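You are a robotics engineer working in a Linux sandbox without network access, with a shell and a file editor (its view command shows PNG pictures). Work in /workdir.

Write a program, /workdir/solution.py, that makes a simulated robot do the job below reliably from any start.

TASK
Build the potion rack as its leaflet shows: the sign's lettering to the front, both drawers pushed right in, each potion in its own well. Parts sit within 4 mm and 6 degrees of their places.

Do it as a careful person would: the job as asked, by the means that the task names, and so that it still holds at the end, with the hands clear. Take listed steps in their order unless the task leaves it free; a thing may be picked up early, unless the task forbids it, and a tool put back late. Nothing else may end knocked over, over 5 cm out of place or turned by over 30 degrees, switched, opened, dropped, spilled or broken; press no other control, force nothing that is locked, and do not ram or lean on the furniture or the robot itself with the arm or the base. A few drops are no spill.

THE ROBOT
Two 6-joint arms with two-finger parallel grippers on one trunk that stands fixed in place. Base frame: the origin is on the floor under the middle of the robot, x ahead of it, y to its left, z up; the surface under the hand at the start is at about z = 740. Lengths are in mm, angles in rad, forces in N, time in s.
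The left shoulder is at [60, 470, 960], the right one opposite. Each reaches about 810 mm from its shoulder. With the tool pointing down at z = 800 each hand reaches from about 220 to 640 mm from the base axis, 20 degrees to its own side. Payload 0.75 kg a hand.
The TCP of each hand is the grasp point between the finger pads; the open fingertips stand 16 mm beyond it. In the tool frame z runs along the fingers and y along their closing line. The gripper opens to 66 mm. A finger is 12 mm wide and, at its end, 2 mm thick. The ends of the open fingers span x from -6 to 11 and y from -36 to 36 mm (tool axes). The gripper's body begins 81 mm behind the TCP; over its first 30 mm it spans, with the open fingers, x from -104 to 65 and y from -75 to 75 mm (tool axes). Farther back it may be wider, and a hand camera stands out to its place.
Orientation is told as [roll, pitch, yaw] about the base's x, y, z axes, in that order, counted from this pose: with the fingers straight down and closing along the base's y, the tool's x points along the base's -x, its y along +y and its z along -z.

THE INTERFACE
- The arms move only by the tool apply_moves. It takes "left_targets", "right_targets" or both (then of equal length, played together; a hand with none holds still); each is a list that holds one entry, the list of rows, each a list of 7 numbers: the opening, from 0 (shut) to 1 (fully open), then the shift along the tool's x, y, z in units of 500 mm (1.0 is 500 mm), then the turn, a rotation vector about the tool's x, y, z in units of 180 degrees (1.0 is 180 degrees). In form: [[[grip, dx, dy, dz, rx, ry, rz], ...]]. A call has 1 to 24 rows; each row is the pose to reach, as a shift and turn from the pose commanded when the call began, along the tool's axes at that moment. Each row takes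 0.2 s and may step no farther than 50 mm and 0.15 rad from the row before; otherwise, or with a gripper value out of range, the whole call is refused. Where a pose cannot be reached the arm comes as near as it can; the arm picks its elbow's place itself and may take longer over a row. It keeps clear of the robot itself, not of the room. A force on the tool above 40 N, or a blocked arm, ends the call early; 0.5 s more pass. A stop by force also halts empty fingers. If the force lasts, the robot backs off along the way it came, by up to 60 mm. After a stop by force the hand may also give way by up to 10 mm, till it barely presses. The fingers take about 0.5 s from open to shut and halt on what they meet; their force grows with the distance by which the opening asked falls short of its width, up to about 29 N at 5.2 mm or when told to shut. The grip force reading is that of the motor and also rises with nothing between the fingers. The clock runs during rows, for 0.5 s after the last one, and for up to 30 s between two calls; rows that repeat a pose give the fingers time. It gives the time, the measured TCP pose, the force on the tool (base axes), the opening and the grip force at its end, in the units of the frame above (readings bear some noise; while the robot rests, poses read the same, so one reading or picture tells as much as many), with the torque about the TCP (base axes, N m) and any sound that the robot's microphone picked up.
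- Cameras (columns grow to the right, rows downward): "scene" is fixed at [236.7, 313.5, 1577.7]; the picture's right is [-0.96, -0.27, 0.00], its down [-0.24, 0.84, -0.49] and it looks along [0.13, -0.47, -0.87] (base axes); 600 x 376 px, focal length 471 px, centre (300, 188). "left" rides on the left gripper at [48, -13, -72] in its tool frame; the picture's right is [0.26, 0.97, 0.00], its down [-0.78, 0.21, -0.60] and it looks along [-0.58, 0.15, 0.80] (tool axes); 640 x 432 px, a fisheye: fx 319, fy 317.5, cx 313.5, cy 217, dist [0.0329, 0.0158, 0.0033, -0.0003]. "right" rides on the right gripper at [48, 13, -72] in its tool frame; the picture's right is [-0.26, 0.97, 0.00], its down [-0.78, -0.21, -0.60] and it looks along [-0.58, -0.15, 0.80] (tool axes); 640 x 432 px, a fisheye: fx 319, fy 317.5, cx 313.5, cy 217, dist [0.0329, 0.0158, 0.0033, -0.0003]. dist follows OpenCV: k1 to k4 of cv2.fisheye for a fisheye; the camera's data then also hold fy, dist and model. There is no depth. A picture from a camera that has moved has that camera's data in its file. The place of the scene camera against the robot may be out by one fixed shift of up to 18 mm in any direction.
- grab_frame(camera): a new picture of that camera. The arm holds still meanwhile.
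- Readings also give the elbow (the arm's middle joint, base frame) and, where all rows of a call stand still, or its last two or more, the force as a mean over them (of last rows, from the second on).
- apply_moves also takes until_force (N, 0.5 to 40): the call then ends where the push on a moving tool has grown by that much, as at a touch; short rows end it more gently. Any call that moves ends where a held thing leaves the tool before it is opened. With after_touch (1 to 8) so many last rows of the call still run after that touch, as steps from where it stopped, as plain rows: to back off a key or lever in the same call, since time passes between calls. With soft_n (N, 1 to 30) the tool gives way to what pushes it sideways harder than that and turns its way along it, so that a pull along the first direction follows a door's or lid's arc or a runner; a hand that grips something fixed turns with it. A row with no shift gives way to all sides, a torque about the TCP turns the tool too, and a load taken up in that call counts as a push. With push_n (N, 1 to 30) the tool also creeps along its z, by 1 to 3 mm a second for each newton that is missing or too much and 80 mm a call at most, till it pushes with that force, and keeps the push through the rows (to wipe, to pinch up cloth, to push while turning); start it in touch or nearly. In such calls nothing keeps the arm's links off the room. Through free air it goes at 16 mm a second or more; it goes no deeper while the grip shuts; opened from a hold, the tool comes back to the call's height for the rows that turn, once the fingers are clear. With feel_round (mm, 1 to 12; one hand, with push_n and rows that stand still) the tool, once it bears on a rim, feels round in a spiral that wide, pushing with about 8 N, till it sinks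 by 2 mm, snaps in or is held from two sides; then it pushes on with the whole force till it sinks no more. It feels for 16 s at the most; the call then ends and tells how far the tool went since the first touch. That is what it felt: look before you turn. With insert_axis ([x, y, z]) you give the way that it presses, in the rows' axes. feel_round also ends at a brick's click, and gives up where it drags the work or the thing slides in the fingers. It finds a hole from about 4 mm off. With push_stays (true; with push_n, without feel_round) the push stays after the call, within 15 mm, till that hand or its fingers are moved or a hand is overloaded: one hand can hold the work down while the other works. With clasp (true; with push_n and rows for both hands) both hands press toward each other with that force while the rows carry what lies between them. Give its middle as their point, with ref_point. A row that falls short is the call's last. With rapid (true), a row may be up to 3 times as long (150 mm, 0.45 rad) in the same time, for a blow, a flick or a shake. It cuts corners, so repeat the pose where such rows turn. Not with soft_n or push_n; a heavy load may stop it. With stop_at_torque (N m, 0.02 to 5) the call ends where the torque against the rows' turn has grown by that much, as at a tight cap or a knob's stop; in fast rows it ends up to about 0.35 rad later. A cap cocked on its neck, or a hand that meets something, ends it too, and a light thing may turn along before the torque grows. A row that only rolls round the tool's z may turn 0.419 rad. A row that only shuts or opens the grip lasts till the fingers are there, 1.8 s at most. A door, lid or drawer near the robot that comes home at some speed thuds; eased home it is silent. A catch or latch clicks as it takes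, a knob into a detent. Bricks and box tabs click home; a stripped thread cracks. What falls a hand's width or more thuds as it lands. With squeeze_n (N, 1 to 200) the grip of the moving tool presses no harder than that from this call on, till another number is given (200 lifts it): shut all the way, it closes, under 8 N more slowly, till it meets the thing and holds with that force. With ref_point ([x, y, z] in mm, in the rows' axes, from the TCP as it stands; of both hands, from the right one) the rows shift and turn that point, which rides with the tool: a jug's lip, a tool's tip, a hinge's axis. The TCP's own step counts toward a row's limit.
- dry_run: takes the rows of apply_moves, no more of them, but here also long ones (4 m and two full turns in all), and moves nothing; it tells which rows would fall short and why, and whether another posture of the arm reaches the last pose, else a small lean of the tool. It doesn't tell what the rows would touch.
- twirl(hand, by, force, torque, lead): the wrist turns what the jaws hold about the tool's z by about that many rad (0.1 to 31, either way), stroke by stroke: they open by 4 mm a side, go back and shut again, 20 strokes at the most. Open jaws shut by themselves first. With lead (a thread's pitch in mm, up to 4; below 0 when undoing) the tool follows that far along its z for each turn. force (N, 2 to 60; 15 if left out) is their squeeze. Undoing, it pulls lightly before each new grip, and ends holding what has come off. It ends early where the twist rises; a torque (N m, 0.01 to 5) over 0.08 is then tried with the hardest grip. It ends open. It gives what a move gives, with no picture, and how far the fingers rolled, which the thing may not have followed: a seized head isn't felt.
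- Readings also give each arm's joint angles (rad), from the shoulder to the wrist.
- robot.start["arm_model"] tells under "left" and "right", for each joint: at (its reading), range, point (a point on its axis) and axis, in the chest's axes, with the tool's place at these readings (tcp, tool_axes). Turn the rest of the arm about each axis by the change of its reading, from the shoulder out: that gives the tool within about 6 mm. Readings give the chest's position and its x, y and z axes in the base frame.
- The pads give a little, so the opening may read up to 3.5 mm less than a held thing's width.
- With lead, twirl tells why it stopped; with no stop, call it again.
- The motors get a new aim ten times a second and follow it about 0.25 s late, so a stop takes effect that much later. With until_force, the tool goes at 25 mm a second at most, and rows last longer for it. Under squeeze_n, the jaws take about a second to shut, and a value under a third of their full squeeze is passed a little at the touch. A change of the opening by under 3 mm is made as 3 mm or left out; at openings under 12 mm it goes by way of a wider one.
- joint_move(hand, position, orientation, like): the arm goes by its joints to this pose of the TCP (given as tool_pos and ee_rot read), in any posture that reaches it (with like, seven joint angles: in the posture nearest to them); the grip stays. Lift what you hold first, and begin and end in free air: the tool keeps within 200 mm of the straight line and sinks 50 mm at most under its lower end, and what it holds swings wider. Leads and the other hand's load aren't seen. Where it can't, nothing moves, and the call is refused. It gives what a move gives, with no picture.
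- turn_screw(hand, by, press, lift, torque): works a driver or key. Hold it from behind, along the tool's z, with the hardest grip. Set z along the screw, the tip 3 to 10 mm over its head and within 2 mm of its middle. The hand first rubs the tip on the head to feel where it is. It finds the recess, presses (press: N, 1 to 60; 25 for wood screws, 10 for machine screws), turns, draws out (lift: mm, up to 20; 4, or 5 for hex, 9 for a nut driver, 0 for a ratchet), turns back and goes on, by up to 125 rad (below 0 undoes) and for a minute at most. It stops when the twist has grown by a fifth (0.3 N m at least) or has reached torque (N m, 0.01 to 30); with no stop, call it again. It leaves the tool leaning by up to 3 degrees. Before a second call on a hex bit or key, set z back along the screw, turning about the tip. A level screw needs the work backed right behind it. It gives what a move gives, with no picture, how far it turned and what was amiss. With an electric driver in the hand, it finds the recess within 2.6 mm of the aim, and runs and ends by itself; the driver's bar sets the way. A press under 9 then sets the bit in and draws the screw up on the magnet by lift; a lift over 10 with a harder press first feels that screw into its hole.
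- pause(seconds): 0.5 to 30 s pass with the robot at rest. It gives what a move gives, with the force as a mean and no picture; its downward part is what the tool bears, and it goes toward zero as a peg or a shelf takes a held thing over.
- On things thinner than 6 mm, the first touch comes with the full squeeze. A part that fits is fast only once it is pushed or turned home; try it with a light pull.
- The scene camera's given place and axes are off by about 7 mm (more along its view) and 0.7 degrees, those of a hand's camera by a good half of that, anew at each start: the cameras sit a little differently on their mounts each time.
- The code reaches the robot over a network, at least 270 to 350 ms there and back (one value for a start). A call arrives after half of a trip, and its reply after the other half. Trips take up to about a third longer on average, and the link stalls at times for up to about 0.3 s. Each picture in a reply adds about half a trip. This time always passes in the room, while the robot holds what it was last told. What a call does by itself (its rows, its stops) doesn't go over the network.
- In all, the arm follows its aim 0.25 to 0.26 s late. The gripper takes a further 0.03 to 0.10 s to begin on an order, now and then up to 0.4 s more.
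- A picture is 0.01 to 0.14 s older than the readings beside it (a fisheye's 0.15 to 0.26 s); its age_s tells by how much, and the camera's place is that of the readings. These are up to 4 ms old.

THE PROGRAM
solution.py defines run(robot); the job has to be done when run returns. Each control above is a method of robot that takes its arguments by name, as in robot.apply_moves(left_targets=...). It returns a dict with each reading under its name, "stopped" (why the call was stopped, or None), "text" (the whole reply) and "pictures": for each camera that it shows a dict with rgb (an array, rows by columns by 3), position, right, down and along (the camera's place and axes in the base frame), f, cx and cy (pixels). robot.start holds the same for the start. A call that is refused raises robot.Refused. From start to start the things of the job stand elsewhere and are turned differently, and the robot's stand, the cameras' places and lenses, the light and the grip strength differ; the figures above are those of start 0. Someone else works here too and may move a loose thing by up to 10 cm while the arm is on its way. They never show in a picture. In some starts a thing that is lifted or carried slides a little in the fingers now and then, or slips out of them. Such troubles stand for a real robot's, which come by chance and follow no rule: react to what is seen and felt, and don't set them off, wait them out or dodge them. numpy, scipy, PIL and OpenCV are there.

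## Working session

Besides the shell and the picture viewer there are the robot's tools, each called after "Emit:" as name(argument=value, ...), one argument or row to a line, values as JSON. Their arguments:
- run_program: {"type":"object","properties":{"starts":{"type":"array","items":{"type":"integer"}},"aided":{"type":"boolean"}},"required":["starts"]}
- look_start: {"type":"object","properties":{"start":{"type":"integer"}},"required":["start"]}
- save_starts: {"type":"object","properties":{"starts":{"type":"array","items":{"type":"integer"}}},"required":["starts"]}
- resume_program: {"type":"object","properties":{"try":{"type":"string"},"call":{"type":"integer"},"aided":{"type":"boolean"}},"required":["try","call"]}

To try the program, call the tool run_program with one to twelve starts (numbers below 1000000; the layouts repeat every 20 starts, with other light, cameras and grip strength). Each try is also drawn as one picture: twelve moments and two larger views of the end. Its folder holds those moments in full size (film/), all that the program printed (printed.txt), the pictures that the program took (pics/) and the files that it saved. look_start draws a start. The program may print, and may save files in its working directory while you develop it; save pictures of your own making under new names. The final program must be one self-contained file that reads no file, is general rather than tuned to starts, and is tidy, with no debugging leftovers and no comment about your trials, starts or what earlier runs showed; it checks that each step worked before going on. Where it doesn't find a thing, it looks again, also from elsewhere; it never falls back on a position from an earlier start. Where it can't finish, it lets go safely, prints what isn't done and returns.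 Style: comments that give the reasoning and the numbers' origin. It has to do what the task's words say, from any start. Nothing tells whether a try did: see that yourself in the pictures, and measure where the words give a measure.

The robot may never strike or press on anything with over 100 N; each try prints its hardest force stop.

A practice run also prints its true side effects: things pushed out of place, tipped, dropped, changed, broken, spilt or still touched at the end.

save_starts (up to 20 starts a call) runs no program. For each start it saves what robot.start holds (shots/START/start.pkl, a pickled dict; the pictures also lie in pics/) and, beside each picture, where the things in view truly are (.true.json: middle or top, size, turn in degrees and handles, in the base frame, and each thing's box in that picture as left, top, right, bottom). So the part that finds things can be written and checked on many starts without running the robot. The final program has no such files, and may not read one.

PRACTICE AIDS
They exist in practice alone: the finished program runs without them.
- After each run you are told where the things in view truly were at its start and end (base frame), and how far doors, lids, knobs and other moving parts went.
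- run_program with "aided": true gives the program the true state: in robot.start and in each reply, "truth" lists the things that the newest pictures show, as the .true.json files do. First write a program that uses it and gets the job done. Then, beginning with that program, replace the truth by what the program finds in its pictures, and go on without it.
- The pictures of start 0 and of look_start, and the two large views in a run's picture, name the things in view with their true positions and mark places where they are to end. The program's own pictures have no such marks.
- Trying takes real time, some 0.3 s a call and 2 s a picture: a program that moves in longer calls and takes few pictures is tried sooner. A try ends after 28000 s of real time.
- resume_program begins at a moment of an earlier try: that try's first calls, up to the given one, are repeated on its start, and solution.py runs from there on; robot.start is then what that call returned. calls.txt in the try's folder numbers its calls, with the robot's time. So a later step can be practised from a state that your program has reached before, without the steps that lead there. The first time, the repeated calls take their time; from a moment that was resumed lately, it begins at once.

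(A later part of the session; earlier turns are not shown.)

```bash
cd /workdir; ls runs | tail -30; wc -l src/*.py
```

```text
043_start1003
043_start1004
043_start1005
043_start1006
043_start1007
043_start1008
043_start1009
044_start406
044_start408
044_start409
044_start412
044_start417
045_start421
045_start432
045_start437
045_start448
046_start441
046_start450
046_start455
046_start462
047_start510
047_start511
047_start512
047_start513
047_start514
047_start515
047_start516
047_start517
047_start518
047_start519
   151 src/a_geom.py
   254 src/b_shapes.py
   389 src/c_vision.py
   213 src/d_arm.py
   193 src/e_bench.py
   233 src/f_plan.py
   301 src/g_route.py
   116 src/h_places.py
   188 src/i_act.py
   226 src/j_find.py
   163 src/k_seat.py
   216 src/l_stock.py
   196 src/m_job.py
  2839 total
```

```bash
cd /workdir; ls runs/047_start516 | head -30; wc runs/047_start516/log.txt runs/047_start516/printed.txt; head -c 3000 runs/047_start516/printed.txt
```

```text
calls.txt
film
film.png
fit0000.jpg
fit0005.jpg
fit0008.jpg
fit0011.jpg
fit0015.jpg
fit0020.jpg
fit0025.jpg
fit0027.jpg
fit0034.jpg
fit0042.jpg
fit0046.jpg
fit0048.jpg
fit0051.jpg
fit0055.jpg
fit0060.jpg
fit0063.jpg
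fit0065.jpg
fit0068.jpg
fit0076.jpg
fit0079.jpg
fit0084.jpg
fit0086.jpg
fit0094.jpg
fit0102.jpg
fit0106.jpg
fit0108.jpg
fit0112.jpg
  1109  21685 128204 runs/047_start516/log.txt
    73    783   4475 runs/047_start516/printed.txt
  1182  22468 132679 total
[187]     seating lower tread -> False [ 0.7  1.1 25.5  5.5 -1.9 -0.2]
[189] the tread has slid in the fingers
[291] the sign isn't where it was
[433] the fingers missed the green potion
[443] the fingers missed the green potion
[470]     seating green potion -> False [-1.7 -0.1 24.8 -5.2  4.7  0.5]
[486]     seating green potion -> False [-2.2 -1.6 22.9 -5.1  4.7  0.4]
[506]     seating green potion -> False [-1.7 -2.  27.5 -5.6  4.9  0.7]
[524]     seating green potion -> False [-1.  -1.5 22.2 -5.2  5.5 -0.2]
[524] the green potion didn't go in
[545]     seating green potion -> False [-0.8 -2.7 23.3 -5.3  4.8  0.1]
[563]     seating green potion -> False [ 0.3 -4.6 23.4 -5.2  4.9 -0.3]
[580]     seating green potion -> False [-1.  -4.6 22.5 -5.1  5.2  0. ]
[600]     seating green potion -> False [-1.3 -5.  23.5 -5.7  5.4 -0.3]
[600] the green potion didn't go in
[623]     seating green potion -> False [-3.6 -4.9 22.9 -5.5  4.7  0.2]
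[642]     seating green potion -> False [-4.3 -4.1 23.6 -5.8  5.1  0.4]
[660]     seating green potion -> False [-3.2 -6.5 22.7 -6.   6.1  0. ]
[677]     seating green potion -> False [-4.2 -6.8 22.4 -5.3  5.  -0.4]
[677] the green potion didn't go in
[699]     seating green potion -> False [-4.  -7.  23.5 -5.   6.1 -0.9]
[719]     seating green potion -> False [-2.5 -5.6 23.6 -5.3  5.9  0.1]
[738]     seating green potion -> False [-5.5 -4.3 24.3 -5.7  5.5 -0.6]
[752]     seating green potion -> False [-5.3 -8.  24.  -5.5  4.9 -0.9]
[752] the green potion didn't go in
[773]     seating green potion -> False [-5.  -6.5 22.5 -6.2  6.  -0.8]
[775] the green potion has slid in the fingers
[797]     seating green potion -> False [-4.4 -5.9 25.7 -5.4  5.9 -0.4]
[814]     seating green potion -> False [-7.4 -4.5 23.4 -5.8  5.6  0.3]
[831]     seating green potion -> False [-6.6 -4.3 23.7 -5.3  5.7 -0.3]
[847]     seating green potion -> False [-6.4 -7.1 23.5 -4.9  4.9 -0.2]
[847] the green potion didn't go in
[873]     seating green potion -> False [-6.5 -5.8 23.5 -5.5  5.8  0.1]
[892]     seating green potion -> False [-5.  -6.2 23.5 -5.4  5.8 -0.4]
[910]     seating green potion -> False [-4.9 -5.9 23.2 -5.3  5.9 -0.2]
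[928]     seating green potion -> False [-4.9 -5.3 24.  -5.1  5.7 -0.1]
[928] the green potion didn't go in
[946]     seating green potion -> False [-7.1 -9.  23.8 -4.6  4.5  0.6]
[963]     seating green potion -> False [-4.2 -5.8 23.5 -5.1  4.9 -0.6]
[979]     seating green potion -> False [-4.5 -7.3 24.1 -5.5  4.7 -0.8]
[998]     seating green potion -> False [-5.7 -3.4 23.8 -5.3  6.2  0. ]
[998] the green potion didn't go in
[1005] the green potion has slid in the fingers
[1070] the fingers missed the blue potion
[1107]     seating blue potion -> False [-1.4 -6.3 24.8 -5.4  0.2 -0.1]
[1126]     seating blue potion -> False [-3.2 -5.5 23.5 -5.2  4.2 -0.3]
[1146]     seating blue potion -> False [-2.9 -7.8 18.8 -6.   4.3 -0.5]
[1165]     seating blue potion -> False [-2.4 -6.8 20.4 -5.2  5.3 -0.5]
[1165]
```

```bash
cd /workdir; cat src/k_seat.py src/m_job.py
```

```text
from j_find import *

# ----------------------------------------------------------------------------
# Feeling a part into its place
# ----------------------------------------------------------------------------


class Seating:
    """One attempt along one way. command is the displacement that the arm is told, which a touch keeps it from."""

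    PUSH = 2.5  # N: enough to stay in touch, too little to twist a part in the fingers
    DRAG = 4.0  # N: above the friction of that push, well under the 10 N that shift the board

    def __init__(self, bench, arm, place, way):
        self.bench, self.arm, self.part, self.place, self.way = bench, arm, arm.held, place, way
        self.command = way.entry.copy()

    def tool(self, displacement):
        return self.place.pose @ self.way.displaced(displacement) @ inv(self.part.local)

    @property
    def displacement(self):
        return self.way.displacement(inv(self.place.pose) @ self.part.pose)

    def depth(self, displacement):
        return (displacement - self.way.entry)[:3] @ self.way.inward

    def lean(self, command, push=PUSH, rows=2):
        commands = np.linspace(self.command, command, rows + 1)[1:]
        self.arm.play([self.arm.error.joints_for(self.tool(step)) for step in commands],
                      force=push and push * self.way.inward)
        self.command = command

    def land(self):
        for mm in 20, 6:
            self.arm.move(self.tool(self.way.before(mm)), 10)
            sight(self.bench, self.arm, self.part)
            if has_slid(self.arm):
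                raise Mishap(f"the {self.part.name} has slid in the fingers")
        self.arm.settle(self.tool(self.way.before(5)), 0.9, 0.4, 3)
        self.arm.play(self.arm.line(self.tool(self.way.entry), 2))
        self.lean(self.way.entry)

    def sweep(self, direction, goal, deep_enough):
        """Drags the part until it is there, has dropped in or is blocked, and then eases off to a light lean."""
        inward, most = self.way.inward, 2 + self.DRAG * self.arm.give(direction)
        while True:
            now = self.displacement
            lead = (self.command - now)[:3] @ direction
            step = inward * max(self.depth(now) - self.depth(self.command), 0)
            if self.depth(now) > deep_enough or now[:3] @ direction > goal or lead > most:
                self.command = self.command + np.concatenate([step - direction * max(lead - most / 3, 0), np.zeros(3)])
                return
            self.lean(self.command + np.concatenate([step + direction * np.clip(most / 4, 1, 2), np.zeros(3)]))

    def swing_in(self, depth):
        """With the pivot hanging this deep, draws the part to the end of its slot and straightens it there."""
        way = self.way
        self.command = self.displacement
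        self.command[2] = way.entry[2] - depth
        while (self.command - self.displacement)[:3] @ way.swing < 2.5 and self.displacement[:3] @ way.swing < 3:
            self.lean(self.command + np.concatenate([1.5 * way.swing, np.zeros(3)]), None)
        self.lean(np.concatenate([self.command[:3], way.end[3:]]), None, rows=8)

    def sink(self, push, rocking=np.zeros(6)):
        """Follows the part in. The command is never more than 4 mm ahead, or the part would turn in the fingers."""
        way = self.way
        while True:
            before = self.depth(self.displacement)
            rest = max(self.depth(way.end) - before - 4, 0)
            self.lean(way.end + rocking - np.concatenate([way.inward * rest, np.zeros(3)]), push)
            if rest == 0 or self.depth(self.displacement) < before + 1:
                return

    def press_home(self):
        """Straightens the part while it still leans on the walls, then pushes, and rocks it if it binds."""
        way = self.way
        self.lean(np.concatenate([self.command[:3], way.end[3:]]), rows=5)
        self.sink(self.PUSH)
        # Along the view, the pictures can be out by 3 mm. So a part that won't budge is given ever more, up to
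        # where it is still safe to let go; a view from the side then tells whether it sits.
        for push, near_enough in (3, 1.5), (5, 2.5), (8, 3.5), (None, 4.5):
            sight(self.bench, self.arm, self.part)
            left = way.end - self.displacement
            if left[:3] @ way.inward < near_enough and np.abs(left[3:5]).max() < 4:
                return True
            twisted = apart(self.arm.grasp.tool, inv(self.part.local))[1] > 10
            if not push or twisted or self.depth(self.displacement) < 2:
                return False
            for across in np.delete(np.eye(3), np.abs(way.inward).argmax(), axis=0):
                for sign in 1, -1, 0:
                    self.sink(push, sign * np.concatenate([2 * across, 1.5 * across]))

    def back_out(self):
        now, self.arm.trim[:] = self.displacement, 0
        self.arm.move(self.tool(now - np.concatenate([self.way.inward * (self.depth(now) + 18), np.zeros(3)])), 6)

    def run(self):
        self.land()
        # The arm's give makes the first touch read 2 mm deep. Any more means that the part is held higher than seen.
        excess = np.clip(self.depth(self.displacement) - 2, 0, 3)
        for direction, goal, deep_enough in self.way.sweeps:
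            self.sweep(direction, goal, deep_enough + excess)
        self.lean(self.command)
        sight(self.bench, self.arm, self.part)
        if self.depth(self.displacement) > 3:
            if self.way.swing is not None:
                self.swing_in(5.5 + excess / 2)
            if self.press_home():
                self.lean(self.displacement, 1)
                return True
        self.back_out()
        return False


def seat(bench, part, hold, place):
    """Fits the held part in and lets go. The retries take turns among the ways that need the same posture."""
    arm = hold.arm
    part.relabel(inv(hold.twin))
    arm.grasp = Grasp(hold.twin @ hold.grasp.tool, hold.grasp.width, hold.grasp.flaw, hold.grasp.seating_flaw)
    ways = [hold.way] + [way for way in place.ways
                         if way is not hold.way and np.linalg.norm((way.entry - hold.way.entry)[3:]) < 7]
    travel(bench, arm, Seating(bench, arm, place, hold.way).tool(hold.way.before(20)))
    for way in itertools.islice(itertools.cycle(ways), 4):
        if Seating(bench, arm, place, way).run():
            let_go(arm)
            # Its place guides it sideways. How deep it has gone and how it leans is for the picture to tell.
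            guide = np.where(np.abs(way.inward), 2, place.play[:3] / 2 + 0.2)
            part.put(place.pose @ shift(*way.end[:3]), None, spread(guide, (1.5, 1.5, 0.5 if way.inward[2] else 1.5)))
            sight(bench, arm, part)
            return
    part.failures[arm, hold.grasp] += 1
    raise Mishap(f"the {place.title} didn't go in")


def push_drawer(bench, drawer, place):
    """Pushes a drawer that stands in its bay right in, with the shut fingertips on its knob."""
    knob, options, obstacles = apply(place.pose, (-42.5, 0, 18)), [], bench.obstacles(drawer)
    way_left = max((inv(drawer.pose) @ place.pose)[0, 3], 0)
    for arm, tilt, yaw, flip in itertools.product(bench.arms, (20, 32, 45), (-40, -20, 0, 20, 40), (0, 180)):
        tool = shift(*knob) @ turn(EZ, yaw) @ turn(EY, -tilt) @ pose(axes=FINGERS_DOWN) @ turn(EZ, flip)
        corner = np.array([4.4 + 5 * np.sign(tool[0, 0]), 0, 16])  # the one of the fingertips' corners that leads
        tools = np.array([shift(-back) @ tool @ shift(*-corner) for back in (-2, way_left / 2, way_left + 12)])
        flaw = posture_flaw(arm, tools).max() + abs(yaw) / 50 + apart(arm.hand.pose, tool)[0] / 200
        if flaw < np.inf:
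            flaw += crowding(arm, 0, tools, obstacles) + crowding(arm, PEEP, tools[2:], obstacles)
            options.append((flaw, arm, tools))
    flaw, arm, tools = cheapest(options, (np.inf, None, None))
    if flaw == np.inf:
        raise Mishap(f"no hand can reach the {place.title}'s knob")
    park(bench, bench.other(arm))
    arm.opening = PEEP
    travel(bench, arm, tools[2])
    sight(bench, arm, drawer)
    arm.grip(0)
    arm.settle(drawer.pose @ shift(-7) @ inv(place.pose) @ tools[0])
    postures = arm.line(tools[0], 3)
    arm.play(postures)
    arm.play(postures[-1:] * 2, force=3 * place.pose[:3, 0])
    drawer.lay(place.pose, 3, 1)
    arm.move(shift(-30) @ tools[0], 10)
    arm.grip(PEEP)
    sight(bench, arm, drawer)
from l_stock import *

# ----------------------------------------------------------------------------
# The job
# ----------------------------------------------------------------------------


def departure(part, place):
    """How far a part's middle is from its place (mm) and by how much it is turned (degrees).

    What the rack itself rules out is the pictures' error, of up to 3 mm, and doesn't count: no part sinks below
    its place, none is down in its opening and yet to one side, and a drawer in its bay can only be too far out.
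    """
    relative = inv(place.plinth.pose @ place.local) @ part.pose
    off = apply(relative, part.shape.middle) - part.shape.middle
    if in_bay(part, place):
        return max(-off[0], 0), 0.0
    distance = np.linalg.norm(off - np.clip(off, -3, (3, 3, 0)))
    if part.kind == "potion":
        # It either stands straight or wedges at over 10 degrees, so its hard-to-see tilt is given 2 degrees.
        return distance, np.arccos(min(relative[2, 2], 1)) / DEG - 2
    return distance, min(apart(twin, relative)[1] for twin in symmetries_of(part.name))


def sits(part, place):
    """Well inside the task's 4 mm and 6 degrees, which leaves room for the pictures' error."""
    return not part.doubtful and max(np.divide(departure(part, place), (2.8, 4.5))) < 1


def in_bay(part, place):
    off = to_twist(inv(place.pose) @ part.pose)
    return part.kind == "drawer" and (np.abs(off + (25, 0, 0, 0, 0, 0)) < (31, 6, 5, 0.12, 0.12, 0.2)).all()


def measure(bench, part, views):
    """Measures a part in the rack without taking for granted that it sits: a wedged one looks much the same.

    Gives the number of its edge points that are in view.
    """
    middle = shift(*part.shape.middle)
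    count, share = refit(part, views, bench.things, spread(2, 2, middle), spread(2.5, 5, middle), 7)
    # In plain view, a plate has over nine tenths of its edge points, and the other parts have seven tenths.
    part.doubtful = count >= 20 and share < (0.8 if count >= 70 and part.kind not in STANDS_ALONE else 0.45)
    part.lay(part.pose, 1, 1)
    return count


def look_at_rack(bench, arms, target, side):
    """A view from the front and from one side, as a list that is empty if no hand gets there."""
    arm = go_to_see(bench, arms, target, (1, 0.6 * side, -1), 240)
    return [bench.look(arm)] if arm else []


def sits_from_two_sides(bench, part, place):
    views, arm = [bench.last_view], min(bench.arms, key=lambda arm: apart(arm.hand.pose, place.pose)[0])
    views += look_at_rack(bench, [arm], apply(part.pose, part.shape.middle), arm.kinematics.hand_sign)
    measure(bench, part, views)
    return sits(part, place)


def settle_in(part, place):
    """From now on the part counts as built in."""
    part.relabel(min(symmetries_of(part.name), key=lambda twin: apart(part.pose @ twin, place.pose)[1]))
    place.part, part.place = part, place
    part.keep_to_place()


def in_the_way(bench, part, place):
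    """The other loose parts that lie in a place or in the way into it."""
    passing = [place.pose @ step for step in (*place.ways[0].steps, np.eye(4))]
    return [other for other in bench.parts if other is not part and not other.place
            and min(gap(part.shape, where, other.shape, other.pose) for where in passing) < 3]


def take_anyhow(bench, parts):
    """Picks up one of these parts, to be laid aside or passed on, or else drags one clear. False if neither works."""
    if any(gap(part.shape, shift(60) @ part.pose, bench.leaflet.shape, bench.leaflet.pose) < FAR for part in parts):
        find_leaflet(bench)
    for part in parts:
        if hold := next(iter(pickups(bench, part, part.pose)), None) or awkward_pickup(bench, part, part.pose):
            pick_up(bench, part, hold)
            has_slid(hold.arm)
            return True
    return any(drag_clear(bench, part) for part in parts)


def follow(bench, route, part, place):
    arm = route.first.arm
    if not arm.held:
        pick_up(bench, part, route.first)
        if has_slid(arm):
            return
    if route.seat:
        seat(bench, part, route.seat, place)
    elif route.taker:
        hand_over(bench, part, arm, route.taker, route.meeting)
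    else:
        put_down(bench, arm, route.spot)


def advance(bench, places):
    """Takes the next step toward filling one of these open places."""
    holder = next((arm for arm in bench.arms if arm.held), None)
    loose = [holder.held] if holder else [part for part in bench.parts if not part.place]
    pairs = [(part, place) for place in places for part in loose if part.name == place.name]
    for part, place in pairs * (not holder):
        if max(np.divide(departure(part, place), (8, 12))) < 1 and sits_from_two_sides(bench, part, place):
            return settle_in(part, place)
        if part.doubtful:
            raise Mishap(f"the {part.name} doesn't look right")
        if in_bay(part, place):
            return push_drawer(bench, part, place)
    # A part that has been taken before comes first: it may lie awkwardly, and what is built next could shut it in.
    for group in ([pair for pair in pairs if (pair[0].origin is None) == untouched] for untouched in (False, True)):
        blockers = {pair: in_the_way(bench, *pair) for pair in group}
        options = [(route, *pair) for pair in group if not blockers[pair] and (route := plan_route(bench, *pair))]
        if options:
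            return follow(bench, *min(options, key=lambda option: option[0].flaw))
        if holder:
            return lay_aside(bench, holder)
        if take_anyhow(bench, dict.fromkeys(sum(blockers.values(), []) + [part for part, _ in group])):
            return
    neighbours = [other for other in loose if other.kind in STANDS_ALONE and other.name != places[0].name
                  and any(gap(part.shape, part.pose, other.shape, other.pose) < FAR for part, _ in pairs)]
    if not take_anyhow(bench, neighbours):
        for part, _ in pairs:
            part.doubtful = True  # it may not lie quite as it seems
        bench.in_vain(f"no hand can get at the {places[0].name}")


def inspect(bench, steps):
    """Measures what has been built afresh, from two sides. Gives the places whose parts don't sit.

    They count as open again, unless later steps have been built round them.
    """
    middle, faulty = apply(bench.plinth.pose, (-10, 0, 80)), []
    views = look_at_rack(bench, bench.arms, middle, 1) + look_at_rack(bench, bench.arms, middle, -1)
    built = [[place for place in step if place.part] for step in steps]
    for k, place in ((k, place) for k, step in enumerate(built) for place in step):
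        part, before = place.part, place.part.pose
        # Under 50 points, as the drawers leave of the divider, are too few to overrule its earlier check.
        if measure(bench, part, views) >= 50 and not sits(part, place):
            faulty.append(place)
            if part.kind in ("sign", "drawer", "potion") or not any(built[k + 1:]):
                part.leave_place()
                continue
        part.local, part.doubtful = before, False
        part.keep_to_place()
    return faulty


def build(bench, steps):
    """Works through the leaflet's steps. After a mishap it takes stock and goes on from what it finds."""
    turns = collections.Counter()
    find_missing(bench, find_rack(bench))
    while True:
        places = tuple(next(filter(None, ([place for place in step if not place.part] for step in steps)), []))
        # A part takes up to five turns of this loop. If it takes many more, the fault may lie in the rack.
        turns[places] += 1
        if turns[places] > (35 if places else 5):
            raise Stuck("too many tries")
        try:
            take_stock(bench)
            if places and turns[places] % 9:
                advance(bench, places)
            elif not (faulty := inspect(bench, steps)) and not places:
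                return
            elif not places and all(place.part for place in faulty):
                raise Stuck("not seen to sit: " + ", ".join(place.title for place in faulty))
        except Mishap as mishap:
            print(mishap)


def withdraw(bench):
    """Sets down whatever is still held, if possible where it was taken from, and takes the hands away."""
    for arm in bench.arms:
        for action in (lambda: get_clear(bench, arm), lambda: arm.held and put_down(bench, arm, arm.held.origin),
                       lambda: arm.held and lower_to_touch(arm), lambda: park(bench, arm)):
            try:
                action()
            except Mishap as mishap:
                print(mishap)


def run(robot):
    bench = Bench(robot)
    steps = leaflet_steps(bench.plinth)
    try:
        build(bench, steps)
        print("the rack is built")
    except (Stuck, Mishap) as reason:
        print("giving up:", reason)
        for place in itertools.chain(*steps):
            if not place.part:
                print("not in place:", place.title)
    withdraw(bench)
```

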